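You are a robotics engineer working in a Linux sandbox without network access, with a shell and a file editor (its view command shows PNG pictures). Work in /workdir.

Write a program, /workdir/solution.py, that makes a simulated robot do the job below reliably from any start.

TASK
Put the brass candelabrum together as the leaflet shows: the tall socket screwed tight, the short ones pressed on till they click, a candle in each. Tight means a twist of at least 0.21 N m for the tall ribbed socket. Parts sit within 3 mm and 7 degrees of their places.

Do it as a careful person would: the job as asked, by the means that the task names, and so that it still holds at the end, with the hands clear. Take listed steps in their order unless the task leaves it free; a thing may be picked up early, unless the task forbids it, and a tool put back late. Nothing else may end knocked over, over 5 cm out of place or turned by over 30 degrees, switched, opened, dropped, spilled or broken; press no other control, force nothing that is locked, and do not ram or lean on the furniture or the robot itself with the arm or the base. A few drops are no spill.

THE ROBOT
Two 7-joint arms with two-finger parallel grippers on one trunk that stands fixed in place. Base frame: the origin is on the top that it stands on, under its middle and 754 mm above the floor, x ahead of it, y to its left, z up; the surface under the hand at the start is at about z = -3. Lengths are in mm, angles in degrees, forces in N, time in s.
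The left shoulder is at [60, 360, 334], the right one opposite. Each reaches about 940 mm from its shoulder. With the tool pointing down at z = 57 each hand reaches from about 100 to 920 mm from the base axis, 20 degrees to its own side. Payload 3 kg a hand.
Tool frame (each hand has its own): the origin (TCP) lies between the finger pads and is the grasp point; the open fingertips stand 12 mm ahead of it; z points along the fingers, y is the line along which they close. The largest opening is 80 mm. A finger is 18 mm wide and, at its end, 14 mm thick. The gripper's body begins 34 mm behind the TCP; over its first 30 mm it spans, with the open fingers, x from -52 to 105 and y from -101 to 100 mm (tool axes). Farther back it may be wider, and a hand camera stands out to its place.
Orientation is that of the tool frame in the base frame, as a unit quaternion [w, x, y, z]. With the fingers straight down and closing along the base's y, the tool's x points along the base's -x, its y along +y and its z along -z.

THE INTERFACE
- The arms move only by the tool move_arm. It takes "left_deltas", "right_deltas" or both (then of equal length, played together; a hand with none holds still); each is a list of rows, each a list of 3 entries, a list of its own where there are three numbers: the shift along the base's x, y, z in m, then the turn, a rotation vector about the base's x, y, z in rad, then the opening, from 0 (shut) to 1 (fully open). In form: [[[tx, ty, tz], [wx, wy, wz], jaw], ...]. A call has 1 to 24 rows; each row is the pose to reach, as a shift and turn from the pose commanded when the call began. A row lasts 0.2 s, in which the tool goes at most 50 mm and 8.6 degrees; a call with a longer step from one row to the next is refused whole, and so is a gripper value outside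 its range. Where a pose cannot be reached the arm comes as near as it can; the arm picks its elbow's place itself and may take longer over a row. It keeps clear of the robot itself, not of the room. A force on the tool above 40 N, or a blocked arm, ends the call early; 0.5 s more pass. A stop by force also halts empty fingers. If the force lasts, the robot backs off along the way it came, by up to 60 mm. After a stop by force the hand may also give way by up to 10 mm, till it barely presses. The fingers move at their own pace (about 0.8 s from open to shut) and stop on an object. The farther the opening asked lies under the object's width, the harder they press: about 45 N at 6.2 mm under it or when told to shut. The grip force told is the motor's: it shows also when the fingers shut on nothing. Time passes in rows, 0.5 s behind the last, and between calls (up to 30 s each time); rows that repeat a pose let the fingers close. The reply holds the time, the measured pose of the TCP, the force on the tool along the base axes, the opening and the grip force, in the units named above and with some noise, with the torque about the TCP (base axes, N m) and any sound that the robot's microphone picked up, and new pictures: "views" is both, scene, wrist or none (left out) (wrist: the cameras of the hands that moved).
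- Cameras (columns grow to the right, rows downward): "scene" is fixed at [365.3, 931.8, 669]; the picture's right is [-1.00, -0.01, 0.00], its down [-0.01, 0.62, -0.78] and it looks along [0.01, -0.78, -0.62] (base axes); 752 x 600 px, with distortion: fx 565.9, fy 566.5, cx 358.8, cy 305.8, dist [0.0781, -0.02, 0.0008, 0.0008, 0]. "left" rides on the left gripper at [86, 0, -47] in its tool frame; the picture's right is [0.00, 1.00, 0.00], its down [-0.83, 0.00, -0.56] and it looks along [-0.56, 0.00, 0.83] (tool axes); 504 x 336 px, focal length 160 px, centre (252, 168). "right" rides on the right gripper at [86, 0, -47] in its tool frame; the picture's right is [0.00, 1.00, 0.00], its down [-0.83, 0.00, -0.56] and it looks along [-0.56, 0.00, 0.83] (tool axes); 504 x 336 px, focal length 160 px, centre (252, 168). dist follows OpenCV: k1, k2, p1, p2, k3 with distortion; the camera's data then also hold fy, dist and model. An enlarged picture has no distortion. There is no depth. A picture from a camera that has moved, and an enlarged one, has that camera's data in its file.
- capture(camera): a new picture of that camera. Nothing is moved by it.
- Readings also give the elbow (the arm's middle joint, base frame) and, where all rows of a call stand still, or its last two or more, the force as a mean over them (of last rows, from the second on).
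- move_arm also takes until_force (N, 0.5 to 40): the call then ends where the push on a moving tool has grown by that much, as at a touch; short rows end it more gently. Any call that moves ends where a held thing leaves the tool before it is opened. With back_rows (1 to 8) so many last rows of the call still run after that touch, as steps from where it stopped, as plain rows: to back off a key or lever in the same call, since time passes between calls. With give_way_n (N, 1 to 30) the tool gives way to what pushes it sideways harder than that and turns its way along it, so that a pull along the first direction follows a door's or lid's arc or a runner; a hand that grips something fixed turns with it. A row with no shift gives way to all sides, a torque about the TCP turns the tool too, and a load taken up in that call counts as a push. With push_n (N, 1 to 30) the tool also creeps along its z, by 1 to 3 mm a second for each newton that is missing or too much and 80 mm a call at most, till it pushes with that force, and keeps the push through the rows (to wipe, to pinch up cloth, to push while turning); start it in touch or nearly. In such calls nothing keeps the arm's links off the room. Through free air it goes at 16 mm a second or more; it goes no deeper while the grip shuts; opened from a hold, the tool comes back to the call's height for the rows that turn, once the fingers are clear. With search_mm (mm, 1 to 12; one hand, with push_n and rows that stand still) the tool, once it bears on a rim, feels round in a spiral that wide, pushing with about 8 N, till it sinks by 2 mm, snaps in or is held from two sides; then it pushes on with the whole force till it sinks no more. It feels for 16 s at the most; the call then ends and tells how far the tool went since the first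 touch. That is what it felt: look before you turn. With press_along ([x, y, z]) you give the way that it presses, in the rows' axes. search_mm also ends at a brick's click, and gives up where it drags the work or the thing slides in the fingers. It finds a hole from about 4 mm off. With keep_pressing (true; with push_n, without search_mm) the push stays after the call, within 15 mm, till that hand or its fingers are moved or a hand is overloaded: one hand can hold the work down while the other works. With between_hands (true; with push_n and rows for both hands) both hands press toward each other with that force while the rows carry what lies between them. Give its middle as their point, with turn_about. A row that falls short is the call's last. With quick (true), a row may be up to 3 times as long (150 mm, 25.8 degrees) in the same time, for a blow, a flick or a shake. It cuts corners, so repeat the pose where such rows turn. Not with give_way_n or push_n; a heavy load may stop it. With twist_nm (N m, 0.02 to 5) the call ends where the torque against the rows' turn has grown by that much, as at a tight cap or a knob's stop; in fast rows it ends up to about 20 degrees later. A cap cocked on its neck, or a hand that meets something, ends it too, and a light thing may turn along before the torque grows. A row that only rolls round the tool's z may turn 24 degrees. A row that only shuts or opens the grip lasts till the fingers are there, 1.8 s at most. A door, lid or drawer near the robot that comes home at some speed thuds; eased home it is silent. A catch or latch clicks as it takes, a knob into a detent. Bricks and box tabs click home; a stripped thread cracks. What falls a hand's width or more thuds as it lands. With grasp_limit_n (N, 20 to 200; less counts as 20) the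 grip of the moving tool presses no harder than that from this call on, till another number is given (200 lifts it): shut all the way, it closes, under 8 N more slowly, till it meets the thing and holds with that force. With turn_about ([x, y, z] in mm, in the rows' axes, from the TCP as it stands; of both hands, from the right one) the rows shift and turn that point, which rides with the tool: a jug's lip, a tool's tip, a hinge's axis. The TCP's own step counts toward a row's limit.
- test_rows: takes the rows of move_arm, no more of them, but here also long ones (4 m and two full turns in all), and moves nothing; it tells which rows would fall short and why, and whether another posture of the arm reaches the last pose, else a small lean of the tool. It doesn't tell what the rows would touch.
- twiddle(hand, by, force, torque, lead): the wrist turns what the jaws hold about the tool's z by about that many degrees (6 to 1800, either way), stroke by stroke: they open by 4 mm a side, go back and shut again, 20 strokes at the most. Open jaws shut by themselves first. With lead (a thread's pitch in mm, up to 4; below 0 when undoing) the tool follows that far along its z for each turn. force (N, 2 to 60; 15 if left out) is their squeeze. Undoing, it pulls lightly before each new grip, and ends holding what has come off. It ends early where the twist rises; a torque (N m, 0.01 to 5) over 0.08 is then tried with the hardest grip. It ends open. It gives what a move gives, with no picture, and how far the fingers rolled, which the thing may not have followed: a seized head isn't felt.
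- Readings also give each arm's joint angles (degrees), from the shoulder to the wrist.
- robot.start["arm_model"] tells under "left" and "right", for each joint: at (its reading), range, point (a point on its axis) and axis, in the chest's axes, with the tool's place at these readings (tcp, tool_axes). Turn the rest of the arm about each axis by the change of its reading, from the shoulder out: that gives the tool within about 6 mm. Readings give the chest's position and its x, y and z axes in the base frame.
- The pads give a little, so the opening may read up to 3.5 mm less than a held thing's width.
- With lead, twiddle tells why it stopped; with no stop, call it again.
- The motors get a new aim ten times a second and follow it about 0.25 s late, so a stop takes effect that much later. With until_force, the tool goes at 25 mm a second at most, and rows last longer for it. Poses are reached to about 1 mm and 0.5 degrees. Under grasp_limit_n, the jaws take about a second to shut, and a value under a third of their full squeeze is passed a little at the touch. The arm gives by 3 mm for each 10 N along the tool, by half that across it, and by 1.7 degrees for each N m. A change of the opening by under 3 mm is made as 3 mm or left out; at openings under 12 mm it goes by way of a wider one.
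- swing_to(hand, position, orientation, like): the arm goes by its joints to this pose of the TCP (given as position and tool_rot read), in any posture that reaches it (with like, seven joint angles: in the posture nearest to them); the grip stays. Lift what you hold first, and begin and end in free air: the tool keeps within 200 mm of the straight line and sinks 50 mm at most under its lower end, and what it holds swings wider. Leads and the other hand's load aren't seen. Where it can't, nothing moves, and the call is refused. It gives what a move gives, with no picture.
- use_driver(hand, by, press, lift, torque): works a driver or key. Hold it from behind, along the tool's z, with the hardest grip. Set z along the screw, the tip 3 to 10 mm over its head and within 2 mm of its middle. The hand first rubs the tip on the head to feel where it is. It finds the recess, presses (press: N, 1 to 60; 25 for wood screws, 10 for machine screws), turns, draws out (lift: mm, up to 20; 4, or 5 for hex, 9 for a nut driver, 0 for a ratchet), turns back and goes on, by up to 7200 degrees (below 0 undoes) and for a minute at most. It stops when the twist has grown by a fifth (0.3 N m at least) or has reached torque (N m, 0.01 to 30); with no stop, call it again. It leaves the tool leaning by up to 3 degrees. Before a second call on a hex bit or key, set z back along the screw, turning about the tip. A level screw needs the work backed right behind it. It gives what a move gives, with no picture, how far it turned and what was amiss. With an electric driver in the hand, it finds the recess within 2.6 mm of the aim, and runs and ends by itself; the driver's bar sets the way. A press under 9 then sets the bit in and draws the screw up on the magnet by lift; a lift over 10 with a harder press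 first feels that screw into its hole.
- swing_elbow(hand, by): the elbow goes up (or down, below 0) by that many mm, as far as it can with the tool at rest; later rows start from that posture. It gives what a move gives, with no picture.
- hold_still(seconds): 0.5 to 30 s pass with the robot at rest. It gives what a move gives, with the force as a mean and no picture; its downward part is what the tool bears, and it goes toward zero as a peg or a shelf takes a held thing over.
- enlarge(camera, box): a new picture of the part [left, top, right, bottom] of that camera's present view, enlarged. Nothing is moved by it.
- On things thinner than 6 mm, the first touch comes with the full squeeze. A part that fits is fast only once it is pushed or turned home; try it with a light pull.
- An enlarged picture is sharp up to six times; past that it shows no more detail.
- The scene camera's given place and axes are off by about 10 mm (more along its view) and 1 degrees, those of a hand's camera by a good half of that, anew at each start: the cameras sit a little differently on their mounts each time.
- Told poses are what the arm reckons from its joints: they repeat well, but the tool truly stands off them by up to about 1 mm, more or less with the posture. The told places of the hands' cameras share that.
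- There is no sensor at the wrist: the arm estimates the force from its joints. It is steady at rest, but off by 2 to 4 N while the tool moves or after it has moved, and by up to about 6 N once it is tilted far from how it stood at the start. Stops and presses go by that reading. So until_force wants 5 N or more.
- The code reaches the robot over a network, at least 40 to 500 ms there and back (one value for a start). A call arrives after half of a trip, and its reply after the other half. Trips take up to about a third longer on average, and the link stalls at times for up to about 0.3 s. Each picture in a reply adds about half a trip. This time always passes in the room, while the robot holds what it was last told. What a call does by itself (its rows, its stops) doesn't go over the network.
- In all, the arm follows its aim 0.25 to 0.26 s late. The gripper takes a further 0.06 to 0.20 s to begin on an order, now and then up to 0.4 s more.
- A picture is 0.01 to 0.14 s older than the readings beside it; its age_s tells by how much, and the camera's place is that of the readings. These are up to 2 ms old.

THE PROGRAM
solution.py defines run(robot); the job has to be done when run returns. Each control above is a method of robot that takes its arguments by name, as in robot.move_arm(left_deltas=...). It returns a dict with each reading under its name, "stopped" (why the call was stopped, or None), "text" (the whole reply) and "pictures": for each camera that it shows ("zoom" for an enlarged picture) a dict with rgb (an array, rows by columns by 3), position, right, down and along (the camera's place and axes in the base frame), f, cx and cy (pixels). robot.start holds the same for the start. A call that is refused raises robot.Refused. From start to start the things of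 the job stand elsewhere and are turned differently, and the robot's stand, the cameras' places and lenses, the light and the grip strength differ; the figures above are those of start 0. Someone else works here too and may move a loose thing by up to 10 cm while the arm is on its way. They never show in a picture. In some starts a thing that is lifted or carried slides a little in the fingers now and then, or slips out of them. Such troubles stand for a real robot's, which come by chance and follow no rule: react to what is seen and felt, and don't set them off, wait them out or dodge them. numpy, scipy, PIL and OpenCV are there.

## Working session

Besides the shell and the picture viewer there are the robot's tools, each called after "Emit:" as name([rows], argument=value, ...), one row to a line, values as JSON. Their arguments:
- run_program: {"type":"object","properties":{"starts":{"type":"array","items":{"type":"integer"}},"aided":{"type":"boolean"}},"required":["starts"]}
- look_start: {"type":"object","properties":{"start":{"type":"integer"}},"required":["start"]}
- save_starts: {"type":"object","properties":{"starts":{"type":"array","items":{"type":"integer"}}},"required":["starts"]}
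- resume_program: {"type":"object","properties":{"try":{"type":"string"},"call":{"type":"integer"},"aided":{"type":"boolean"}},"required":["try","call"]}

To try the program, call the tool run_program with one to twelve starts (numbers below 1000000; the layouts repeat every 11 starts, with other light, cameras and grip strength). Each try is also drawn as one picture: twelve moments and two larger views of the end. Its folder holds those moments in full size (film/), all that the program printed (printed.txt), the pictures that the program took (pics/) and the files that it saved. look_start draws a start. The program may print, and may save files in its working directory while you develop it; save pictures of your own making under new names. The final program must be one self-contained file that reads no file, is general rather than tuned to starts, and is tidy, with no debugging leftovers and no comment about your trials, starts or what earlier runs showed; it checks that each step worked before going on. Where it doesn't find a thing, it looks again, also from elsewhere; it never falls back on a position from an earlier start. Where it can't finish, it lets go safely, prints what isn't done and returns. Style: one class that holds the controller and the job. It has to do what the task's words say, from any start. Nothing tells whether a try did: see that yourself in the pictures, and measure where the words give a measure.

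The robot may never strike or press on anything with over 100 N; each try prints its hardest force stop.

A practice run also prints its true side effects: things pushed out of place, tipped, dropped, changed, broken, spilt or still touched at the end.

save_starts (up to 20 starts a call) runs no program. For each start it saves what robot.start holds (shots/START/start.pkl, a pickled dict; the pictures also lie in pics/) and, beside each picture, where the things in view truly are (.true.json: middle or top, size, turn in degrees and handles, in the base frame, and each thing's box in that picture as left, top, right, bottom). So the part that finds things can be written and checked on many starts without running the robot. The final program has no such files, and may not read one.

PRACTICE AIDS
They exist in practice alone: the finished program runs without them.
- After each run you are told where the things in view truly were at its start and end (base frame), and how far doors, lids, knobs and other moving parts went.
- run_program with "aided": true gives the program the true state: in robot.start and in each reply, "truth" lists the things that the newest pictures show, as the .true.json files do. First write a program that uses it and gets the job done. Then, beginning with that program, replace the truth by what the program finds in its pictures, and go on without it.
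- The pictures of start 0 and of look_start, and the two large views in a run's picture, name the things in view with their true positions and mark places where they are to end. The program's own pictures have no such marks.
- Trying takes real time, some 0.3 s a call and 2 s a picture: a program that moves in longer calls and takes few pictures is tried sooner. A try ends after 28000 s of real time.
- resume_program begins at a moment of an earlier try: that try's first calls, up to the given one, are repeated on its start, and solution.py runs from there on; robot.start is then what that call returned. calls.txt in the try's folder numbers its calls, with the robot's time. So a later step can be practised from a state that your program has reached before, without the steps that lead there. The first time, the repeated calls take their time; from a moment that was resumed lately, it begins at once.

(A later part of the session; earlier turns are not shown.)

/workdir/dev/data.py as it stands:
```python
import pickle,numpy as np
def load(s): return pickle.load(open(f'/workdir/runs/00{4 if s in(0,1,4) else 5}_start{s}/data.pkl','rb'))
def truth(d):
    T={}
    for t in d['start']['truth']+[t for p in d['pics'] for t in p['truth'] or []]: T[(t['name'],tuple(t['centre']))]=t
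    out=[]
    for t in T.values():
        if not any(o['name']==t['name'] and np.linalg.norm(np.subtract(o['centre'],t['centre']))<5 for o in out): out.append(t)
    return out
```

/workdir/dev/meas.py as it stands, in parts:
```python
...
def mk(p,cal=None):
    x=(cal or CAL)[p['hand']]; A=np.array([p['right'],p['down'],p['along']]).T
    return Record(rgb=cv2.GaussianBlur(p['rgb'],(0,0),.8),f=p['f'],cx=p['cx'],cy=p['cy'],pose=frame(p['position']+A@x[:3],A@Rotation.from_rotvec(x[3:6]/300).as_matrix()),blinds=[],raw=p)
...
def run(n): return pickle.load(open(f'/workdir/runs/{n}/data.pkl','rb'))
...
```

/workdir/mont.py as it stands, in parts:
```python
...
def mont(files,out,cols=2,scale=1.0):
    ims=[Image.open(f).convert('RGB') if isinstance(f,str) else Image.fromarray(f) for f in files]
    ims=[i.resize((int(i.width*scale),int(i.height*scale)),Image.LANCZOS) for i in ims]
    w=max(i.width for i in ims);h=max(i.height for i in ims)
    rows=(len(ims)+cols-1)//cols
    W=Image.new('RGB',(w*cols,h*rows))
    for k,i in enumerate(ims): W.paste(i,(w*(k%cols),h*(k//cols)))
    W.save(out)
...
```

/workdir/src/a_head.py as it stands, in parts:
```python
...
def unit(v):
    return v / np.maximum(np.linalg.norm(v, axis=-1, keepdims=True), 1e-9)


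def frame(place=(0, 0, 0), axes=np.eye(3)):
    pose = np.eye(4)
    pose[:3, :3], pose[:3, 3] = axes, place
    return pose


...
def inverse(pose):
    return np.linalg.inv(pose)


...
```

View /workdir/start0/pics/000_scene.png

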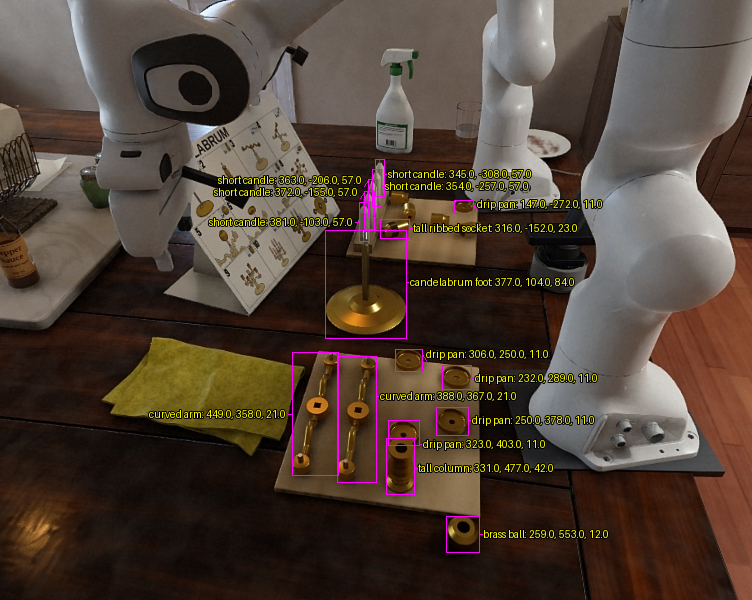

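```bash
cd /workdir && cat mont.py && python3 -c "
import sys; sys.path.insert(0,'dev')
from data import *
import mont
d=load(6)
mont.mont([p['rgb'] for p in d['pics'][1:]],'v/a.png',2,0.6)
for t in truth(d): print(t)
print(d['start'].keys())
print(d['start']['arm_model']['left'])
"
```

```text
import sys
from PIL import Image
def mont(files,out,cols=2,scale=1.0):
    ims=[Image.open(f).convert('RGB') if isinstance(f,str) else Image.fromarray(f) for f in files]
    ims=[i.resize((int(i.width*scale),int(i.height*scale)),Image.LANCZOS) for i in ims]
    w=max(i.width for i in ims);h=max(i.height for i in ims)
    rows=(len(ims)+cols-1)//cols
    W=Image.new('RGB',(w*cols,h*rows))
    for k,i in enumerate(ims): W.paste(i,(w*(k%cols),h*(k//cols)))
    W.save(out)
if __name__=='__main__':
    mont(sys.argv[4:],sys.argv[1],int(sys.argv[2]),float(sys.argv[3]))
{'name': 'candelabrum foot', 'centre': [230.0, 119.0, 83.0], 'size': [150.0, 150.0, 175.0], 'yaw': -118.0, 'tilt': 0, 'foot_top_z': [-5.0, 170.0]}
{'name': 'brass ball', 'centre': [261.0, 482.0, 20.0], 'size': [37.0, 35.0, 30.0], 'yaw': -38.0, 'tilt': 0, 'foot_top_z': [5.0, 35.0]}
{'name': 'curved arm', 'centre': [397.0, 392.0, 20.0], 'size': [224.0, 32.0, 30.0], 'yaw': -89.0, 'tilt': 0, 'foot_top_z': [5.0, 35.0]}
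{'name': 'curved arm', 'centre': [335.0, 391.0, 20.0], 'size': [224.0, 32.0, 30.0], 'yaw': -89.0, 'tilt': 0, 'foot_top_z': [5.0, 35.0]}
{'name': 'drip pan', 'centre': [267.0, 415.0, 10.0], 'size': [44.0, 44.0, 9.0], 'yaw': -89.0, 'tilt': 0, 'foot_top_z': [5.0, 14.0]}
{'name': 'short candle', 'centre': [397.0, -74.0, 55.0], 'size': [21.0, 21.0, 100.0], 'yaw': -89.0, 'tilt': 0, 'foot_top_z': [5.0, 105.0]}
{'name': 'drip pan', 'centre': [267.0, 340.0, 10.0], 'size': [44.0, 44.0, 9.0], 'yaw': -89.0, 'tilt': 0, 'foot_top_z': [5.0, 14.0]}
{'name': 'short candle', 'centre': [398.0, -126.0, 55.0], 'size': [21.0, 21.0, 100.0], 'yaw': -89.0, 'tilt': 0, 'foot_top_z': [5.0, 105.0]}
{'name': 'drip pan', 'centre': [197.0, 379.0, 10.0], 'size': [44.0, 44.0, 9.0], 'yaw': -89.0, 'tilt': 0, 'foot_top_z': [5.0, 14.0]}
{'name': 'short candle', 'centre': [399.0, -178.0, 55.0], 'size': [21.0, 21.0, 100.0], 'yaw': -89.0, 'tilt': 0, 'foot_top_z': [5.0, 105.0]}
{'name': 'drip pan', 'centre': [174.0, 292.0, 10.0], 'size': [44.0, 44.0, 9.0], 'yaw': -154.0, 'tilt': 0, 'foot_top_z': [5.0, 14.0]}
{'name': 'short candle', 'centre': [399.0, -230.0, 55.0], 'size': [21.0, 21.0, 100.0], 'yaw': -89.0, 'tilt': 0, 'foot_top_z': [5.0, 105.0]}
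{'name': 'drip pan', 'centre': [207.0, -91.0, 10.0], 'size': [44.0, 44.0, 9.0], 'yaw': -89.0, 'tilt': 0, 'foot_top_z': [5.0, 14.0]}
{'name': 'short candle', 'centre': [400.0, -282.0, 55.0], 'size': [21.0, 21.0, 100.0], 'yaw': -89.0, 'tilt': 0, 'foot_top_z': [5.0, 105.0]}
{'name': 'tall ribbed socket', 'centre': [268.0, -110.0, 22.0], 'size': [33.0, 33.0, 56.0], 'yaw': 121.0, 'tilt': 90, 'foot_top_z': [5.0, 38.0]}
{'name': 'short socket', 'centre': [330.0, -142.0, 20.0], 'size': [30.0, 30.0, 40.0], 'yaw': -125.0, 'tilt': 90, 'foot_top_z': [5.0, 35.0]}
{'name': 'tall column', 'centre': [125.0, 484.0, 30.0], 'size': [38.0, 36.0, 70.0], 'yaw': 107.0, 'tilt': 0, 'foot_top_z': [-5.0, 65.0]}
dict_keys(['stopped', 'text', 'time_s', 'left_position', 'left_tool_rot', 'left_force', 'left_ft_torque', 'left_opening', 'left_grasp_force', 'left_joint angles', 'left_elbow', 'right_position', 'right_tool_rot', 'right_force', 'right_ft_torque', 'right_opening', 'right_grasp_force', 'right_joint angles', 'right_elbow', 'chest position', 'chest axes', 'truth', 'pictures', 'arm_model'])
{'at': [4.42, -5.01, -0.16, 122.75, 0.0, 62.26, 4.32], 'range': [[-164.0, 164.0], [-99.0, 99.0], [-164.0, 164.0], [6.0, 174.0], [-164.0, 164.0], [-33.0, 179.0], [-209.0, 119.0]], 'point': [[60.0, 360.0, 0.0], [60.0, 360.0, 0.0], [32.5, 362.1, 314.8], [114.5, 356.0, 322.0], [491.7, 327.9, 216.3], [491.7, 327.9, 216.3], [579.4, 321.3, 109.3]], 'axis': [[0.0, 0.0, -1.0], [0.0771, 0.997, 0.0], [0.087, -0.0067, -0.9962], [0.0744, 0.9972, -0.0002], [-0.8826, 0.0659, 0.4655], [0.0744, 0.9972, -0.0002], [0.0001, 0.0002, 1.0]], 'slides': [False, False, False, False, False, False, False], 'tcp': [579.4, 321.3, 9.3], 'tool_axes': [[-1.0, -0.0009, 0.0001], [-0.0009, 1.0, -0.0002], [-0.0001, -0.0002, -1.0]]}
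```

View /workdir/v/a.png

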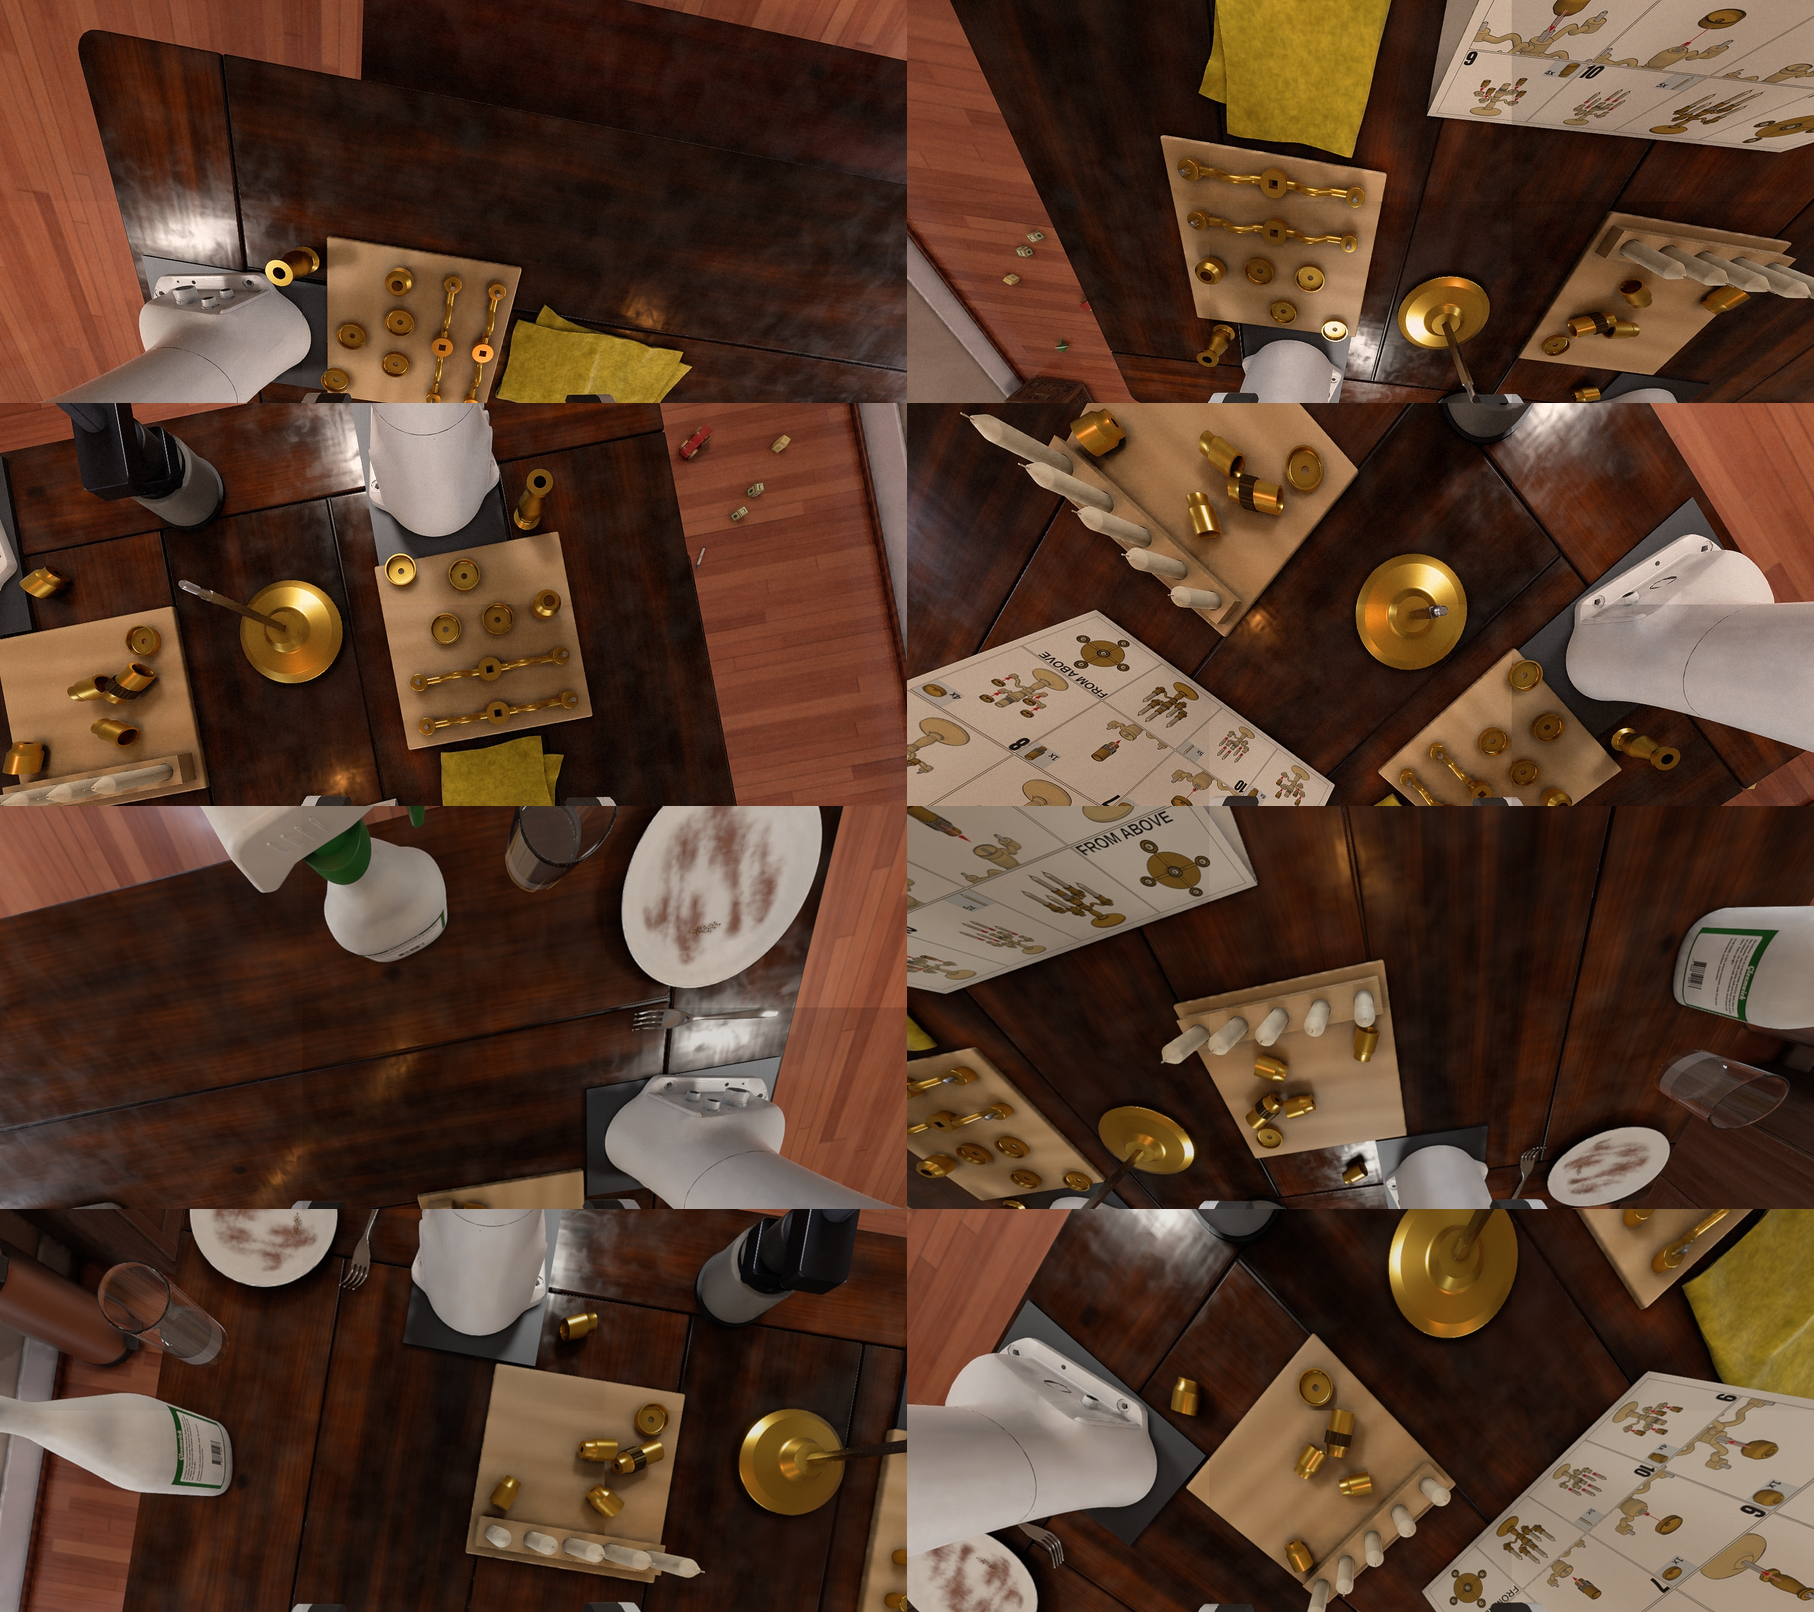

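```bash
cd /workdir && python3 -c "
import sys; sys.path.insert(0,'dev')
from meas import *
d=run('006_start8')
for i,p in enumerate(d['pics']):
    if p['tag'] in('fing',): print(i,p['tag'],p['hand'],p['opening'],p['f'],p['cx'],p['cy'],p['rgb'].shape)
mont.mont([np.clip(p['rgb']*1.5,0,255).astype(np.uint8) for p in d['pics'] if p['tag']=='fing'],'v/a.png',3,1.2)
"
```

```text
4 fing right 80.0 351.3 252.0 -32.1 (336, 504, 3)
5 fing right 80.0 961.9 -312.0 -366.0 (336, 504, 3)
6 fing right 40.0 351.3 252.0 -32.1 (336, 504, 3)
7 fing right 40.0 961.9 -78.0 -366.0 (336, 504, 3)
8 fing right 0.0 351.3 252.0 -32.1 (336, 504, 3)
9 fing right 0.0 961.9 150.0 -366.0 (336, 504, 3)
```

View /workdir/v/a.png

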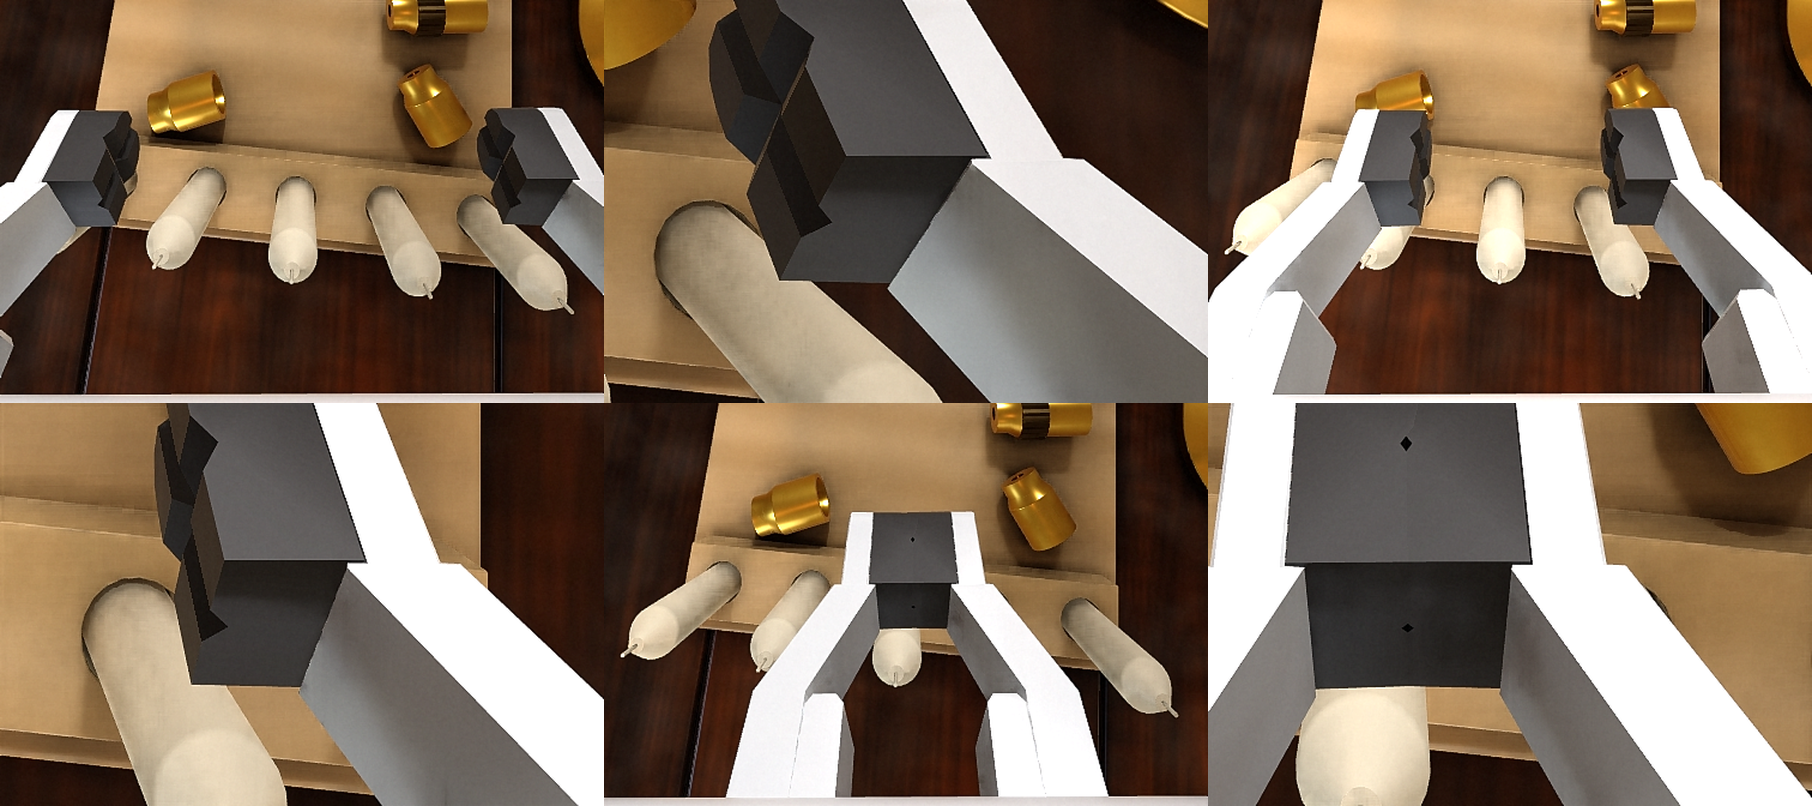

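```bash
cd /workdir && cat > dev/fing.py <<'E'
import sys; sys.path.insert(0,'/workdir/dev')
from meas import *
d=run('006_start8'); V={i:mk(d['pics'][i]) for i in range(4,10)}
def ray(i,u,v):
    k=i-4; u=(u-604*(k%3))/1.2; v=(v-403*(k//3))/1.2; w=V[i]; T=inverse(frame(*w.raw['pose']))@w.pose
    o=T[:3,3]; r=unit(T[:3,:3]@((u-w.cx)/w.f,(v-w.cy)/w.f,1)); s=np.sign((o+90*r)[1]); m=np.array([1,s,1])
    return o*m-(0,w.raw['opening']/2,0),r*m
def tri(*obs):
    A=0;b=0
    for ob in obs:
        o,r=ray(*ob); P=np.eye(3)-np.outer(r,r); A=A+P; b=b+P@o
    return np.linalg.solve(A,b)
for n,o in dict(A=[(5,988,157),(7,365,562),(9,1531,563),(9,1286,563)],B=[(5,848,156),(7,225,560)],C=[(5,892,283),(7,301,686),(9,1500,686),(9,1316,687)],D=[(5,779,279),(7,190,683)],
  E=[(5,1064,158),(7,439,563),(9,1603,565),(9,1211,566)],F=[(5,1084,160),(7,459,565),(9,1623,566)],I=[(5,972,161),(7,347,566),(9,1511,567),(9,1306,567)],
  G=[(6,1272,292),(6,1738,289),(8,806,694),(8,1024,690)],H=[(8,1078,690),(8,754,692),(6,1790,288),(6,1219,288)],T=[(4,544,108),(4,80,111),(6,1657,108),(6,1378,111),(8,952,512),(8,873,513)],
  U=[(4,563,108),(4,58,111),(6,1676,108),(6,1358,111),(8,973,512),(8,851,513)]).items(): print(n,tri(*o))
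E
python3 dev/fing.py
```

```text
A [11.12  8.01 -6.26]
B [ 8.81  0.01 -4.92]
C [-5.14  6.76 -6.51]
D [-8.59 -0.05 -4.8 ]
E [11.27 12.72 -6.47]
F [11.1  14.04 -6.52]
I [11.38  6.68 -6.66]
G [  4.45  17.17 -20.15]
H [  4.9   25.47 -20.06]
T [10.93  8.38  8.69]
U [10.43 12.84  9.06]
```

```bash
cd /workdir && cat >> dev/fing.py <<'E'
print()
def at(x,*obs):
    return [ (lambda o,r:o+r*(x-o[0])/r[0])(*ray(*ob))[1:] for ob in obs]
print('A',at(8.8,(5,988,157),(7,365,562),(9,1531,563),(9,1286,563),(4,42,182),(4,578,179),(6,1358,180)))
print('C',at(-8.8,(5,892,283),(7,301,686),(9,1500,686),(9,1316,687),(4,76,227),(4,539,224)))
print('E',at(8.7,(5,1064,158),(7,439,563),(9,1603,565),(9,1211,566)))
print('T',at(8.8,(4,544,108),(4,80,111),(6,1657,108),(6,1378,111),(8,952,512),(8,873,513)))
print('G',at(9.3,(6,1272,292),(6,1738,289),(8,806,694),(8,1024,690)))
print('H',at(9.3,(8,1078,690),(8,754,692),(6,1790,288),(6,1219,288)))
print('palm',at(15,(4,300,394),(8,900,797)))
E
python3 dev/fing.py | tail -7 | sed 's/array//g'
```

```text
A [([ 9.27, -5.06]), ([ 9.3 , -5.08]), ([ 8.25, -4.99]), ([ 8.11, -4.88]), ([ 9.06, -4.97]), ([ 9.04, -5.03]), ([ 9.3 , -4.73])]
C [([ 8.39, -5.05]), ([ 8.3 , -4.95]), ([ 7.01, -4.79]), ([ 6.87, -4.79]), ([ 8.3 , -4.87]), ([ 7.41, -4.81])]
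E [([14.34, -5.1 ]), ([14.24, -5.12]), ([13.05, -5.1 ]), ([13.12, -5.  ])]
T [([10.11, 10.25]), ([ 8.72, 10.27]), ([ 9.98, 10.41]), ([ 9.46, 10.12]), ([ 8.44, 10.35]), ([ 8.37, 10.23])]
G [([ 16.96, -21.87]), ([ 12.62, -21.81]), ([ 16.31, -21.79]), ([ 16.29, -21.44])]
H [([ 24.35, -21.47]), ([ 24.16, -21.5 ]), ([ 20.41, -21.72]), ([ 25.2 , -21.33])]
palm [([-38.42, -33.82]), ([  2.05, -33.76])]
```

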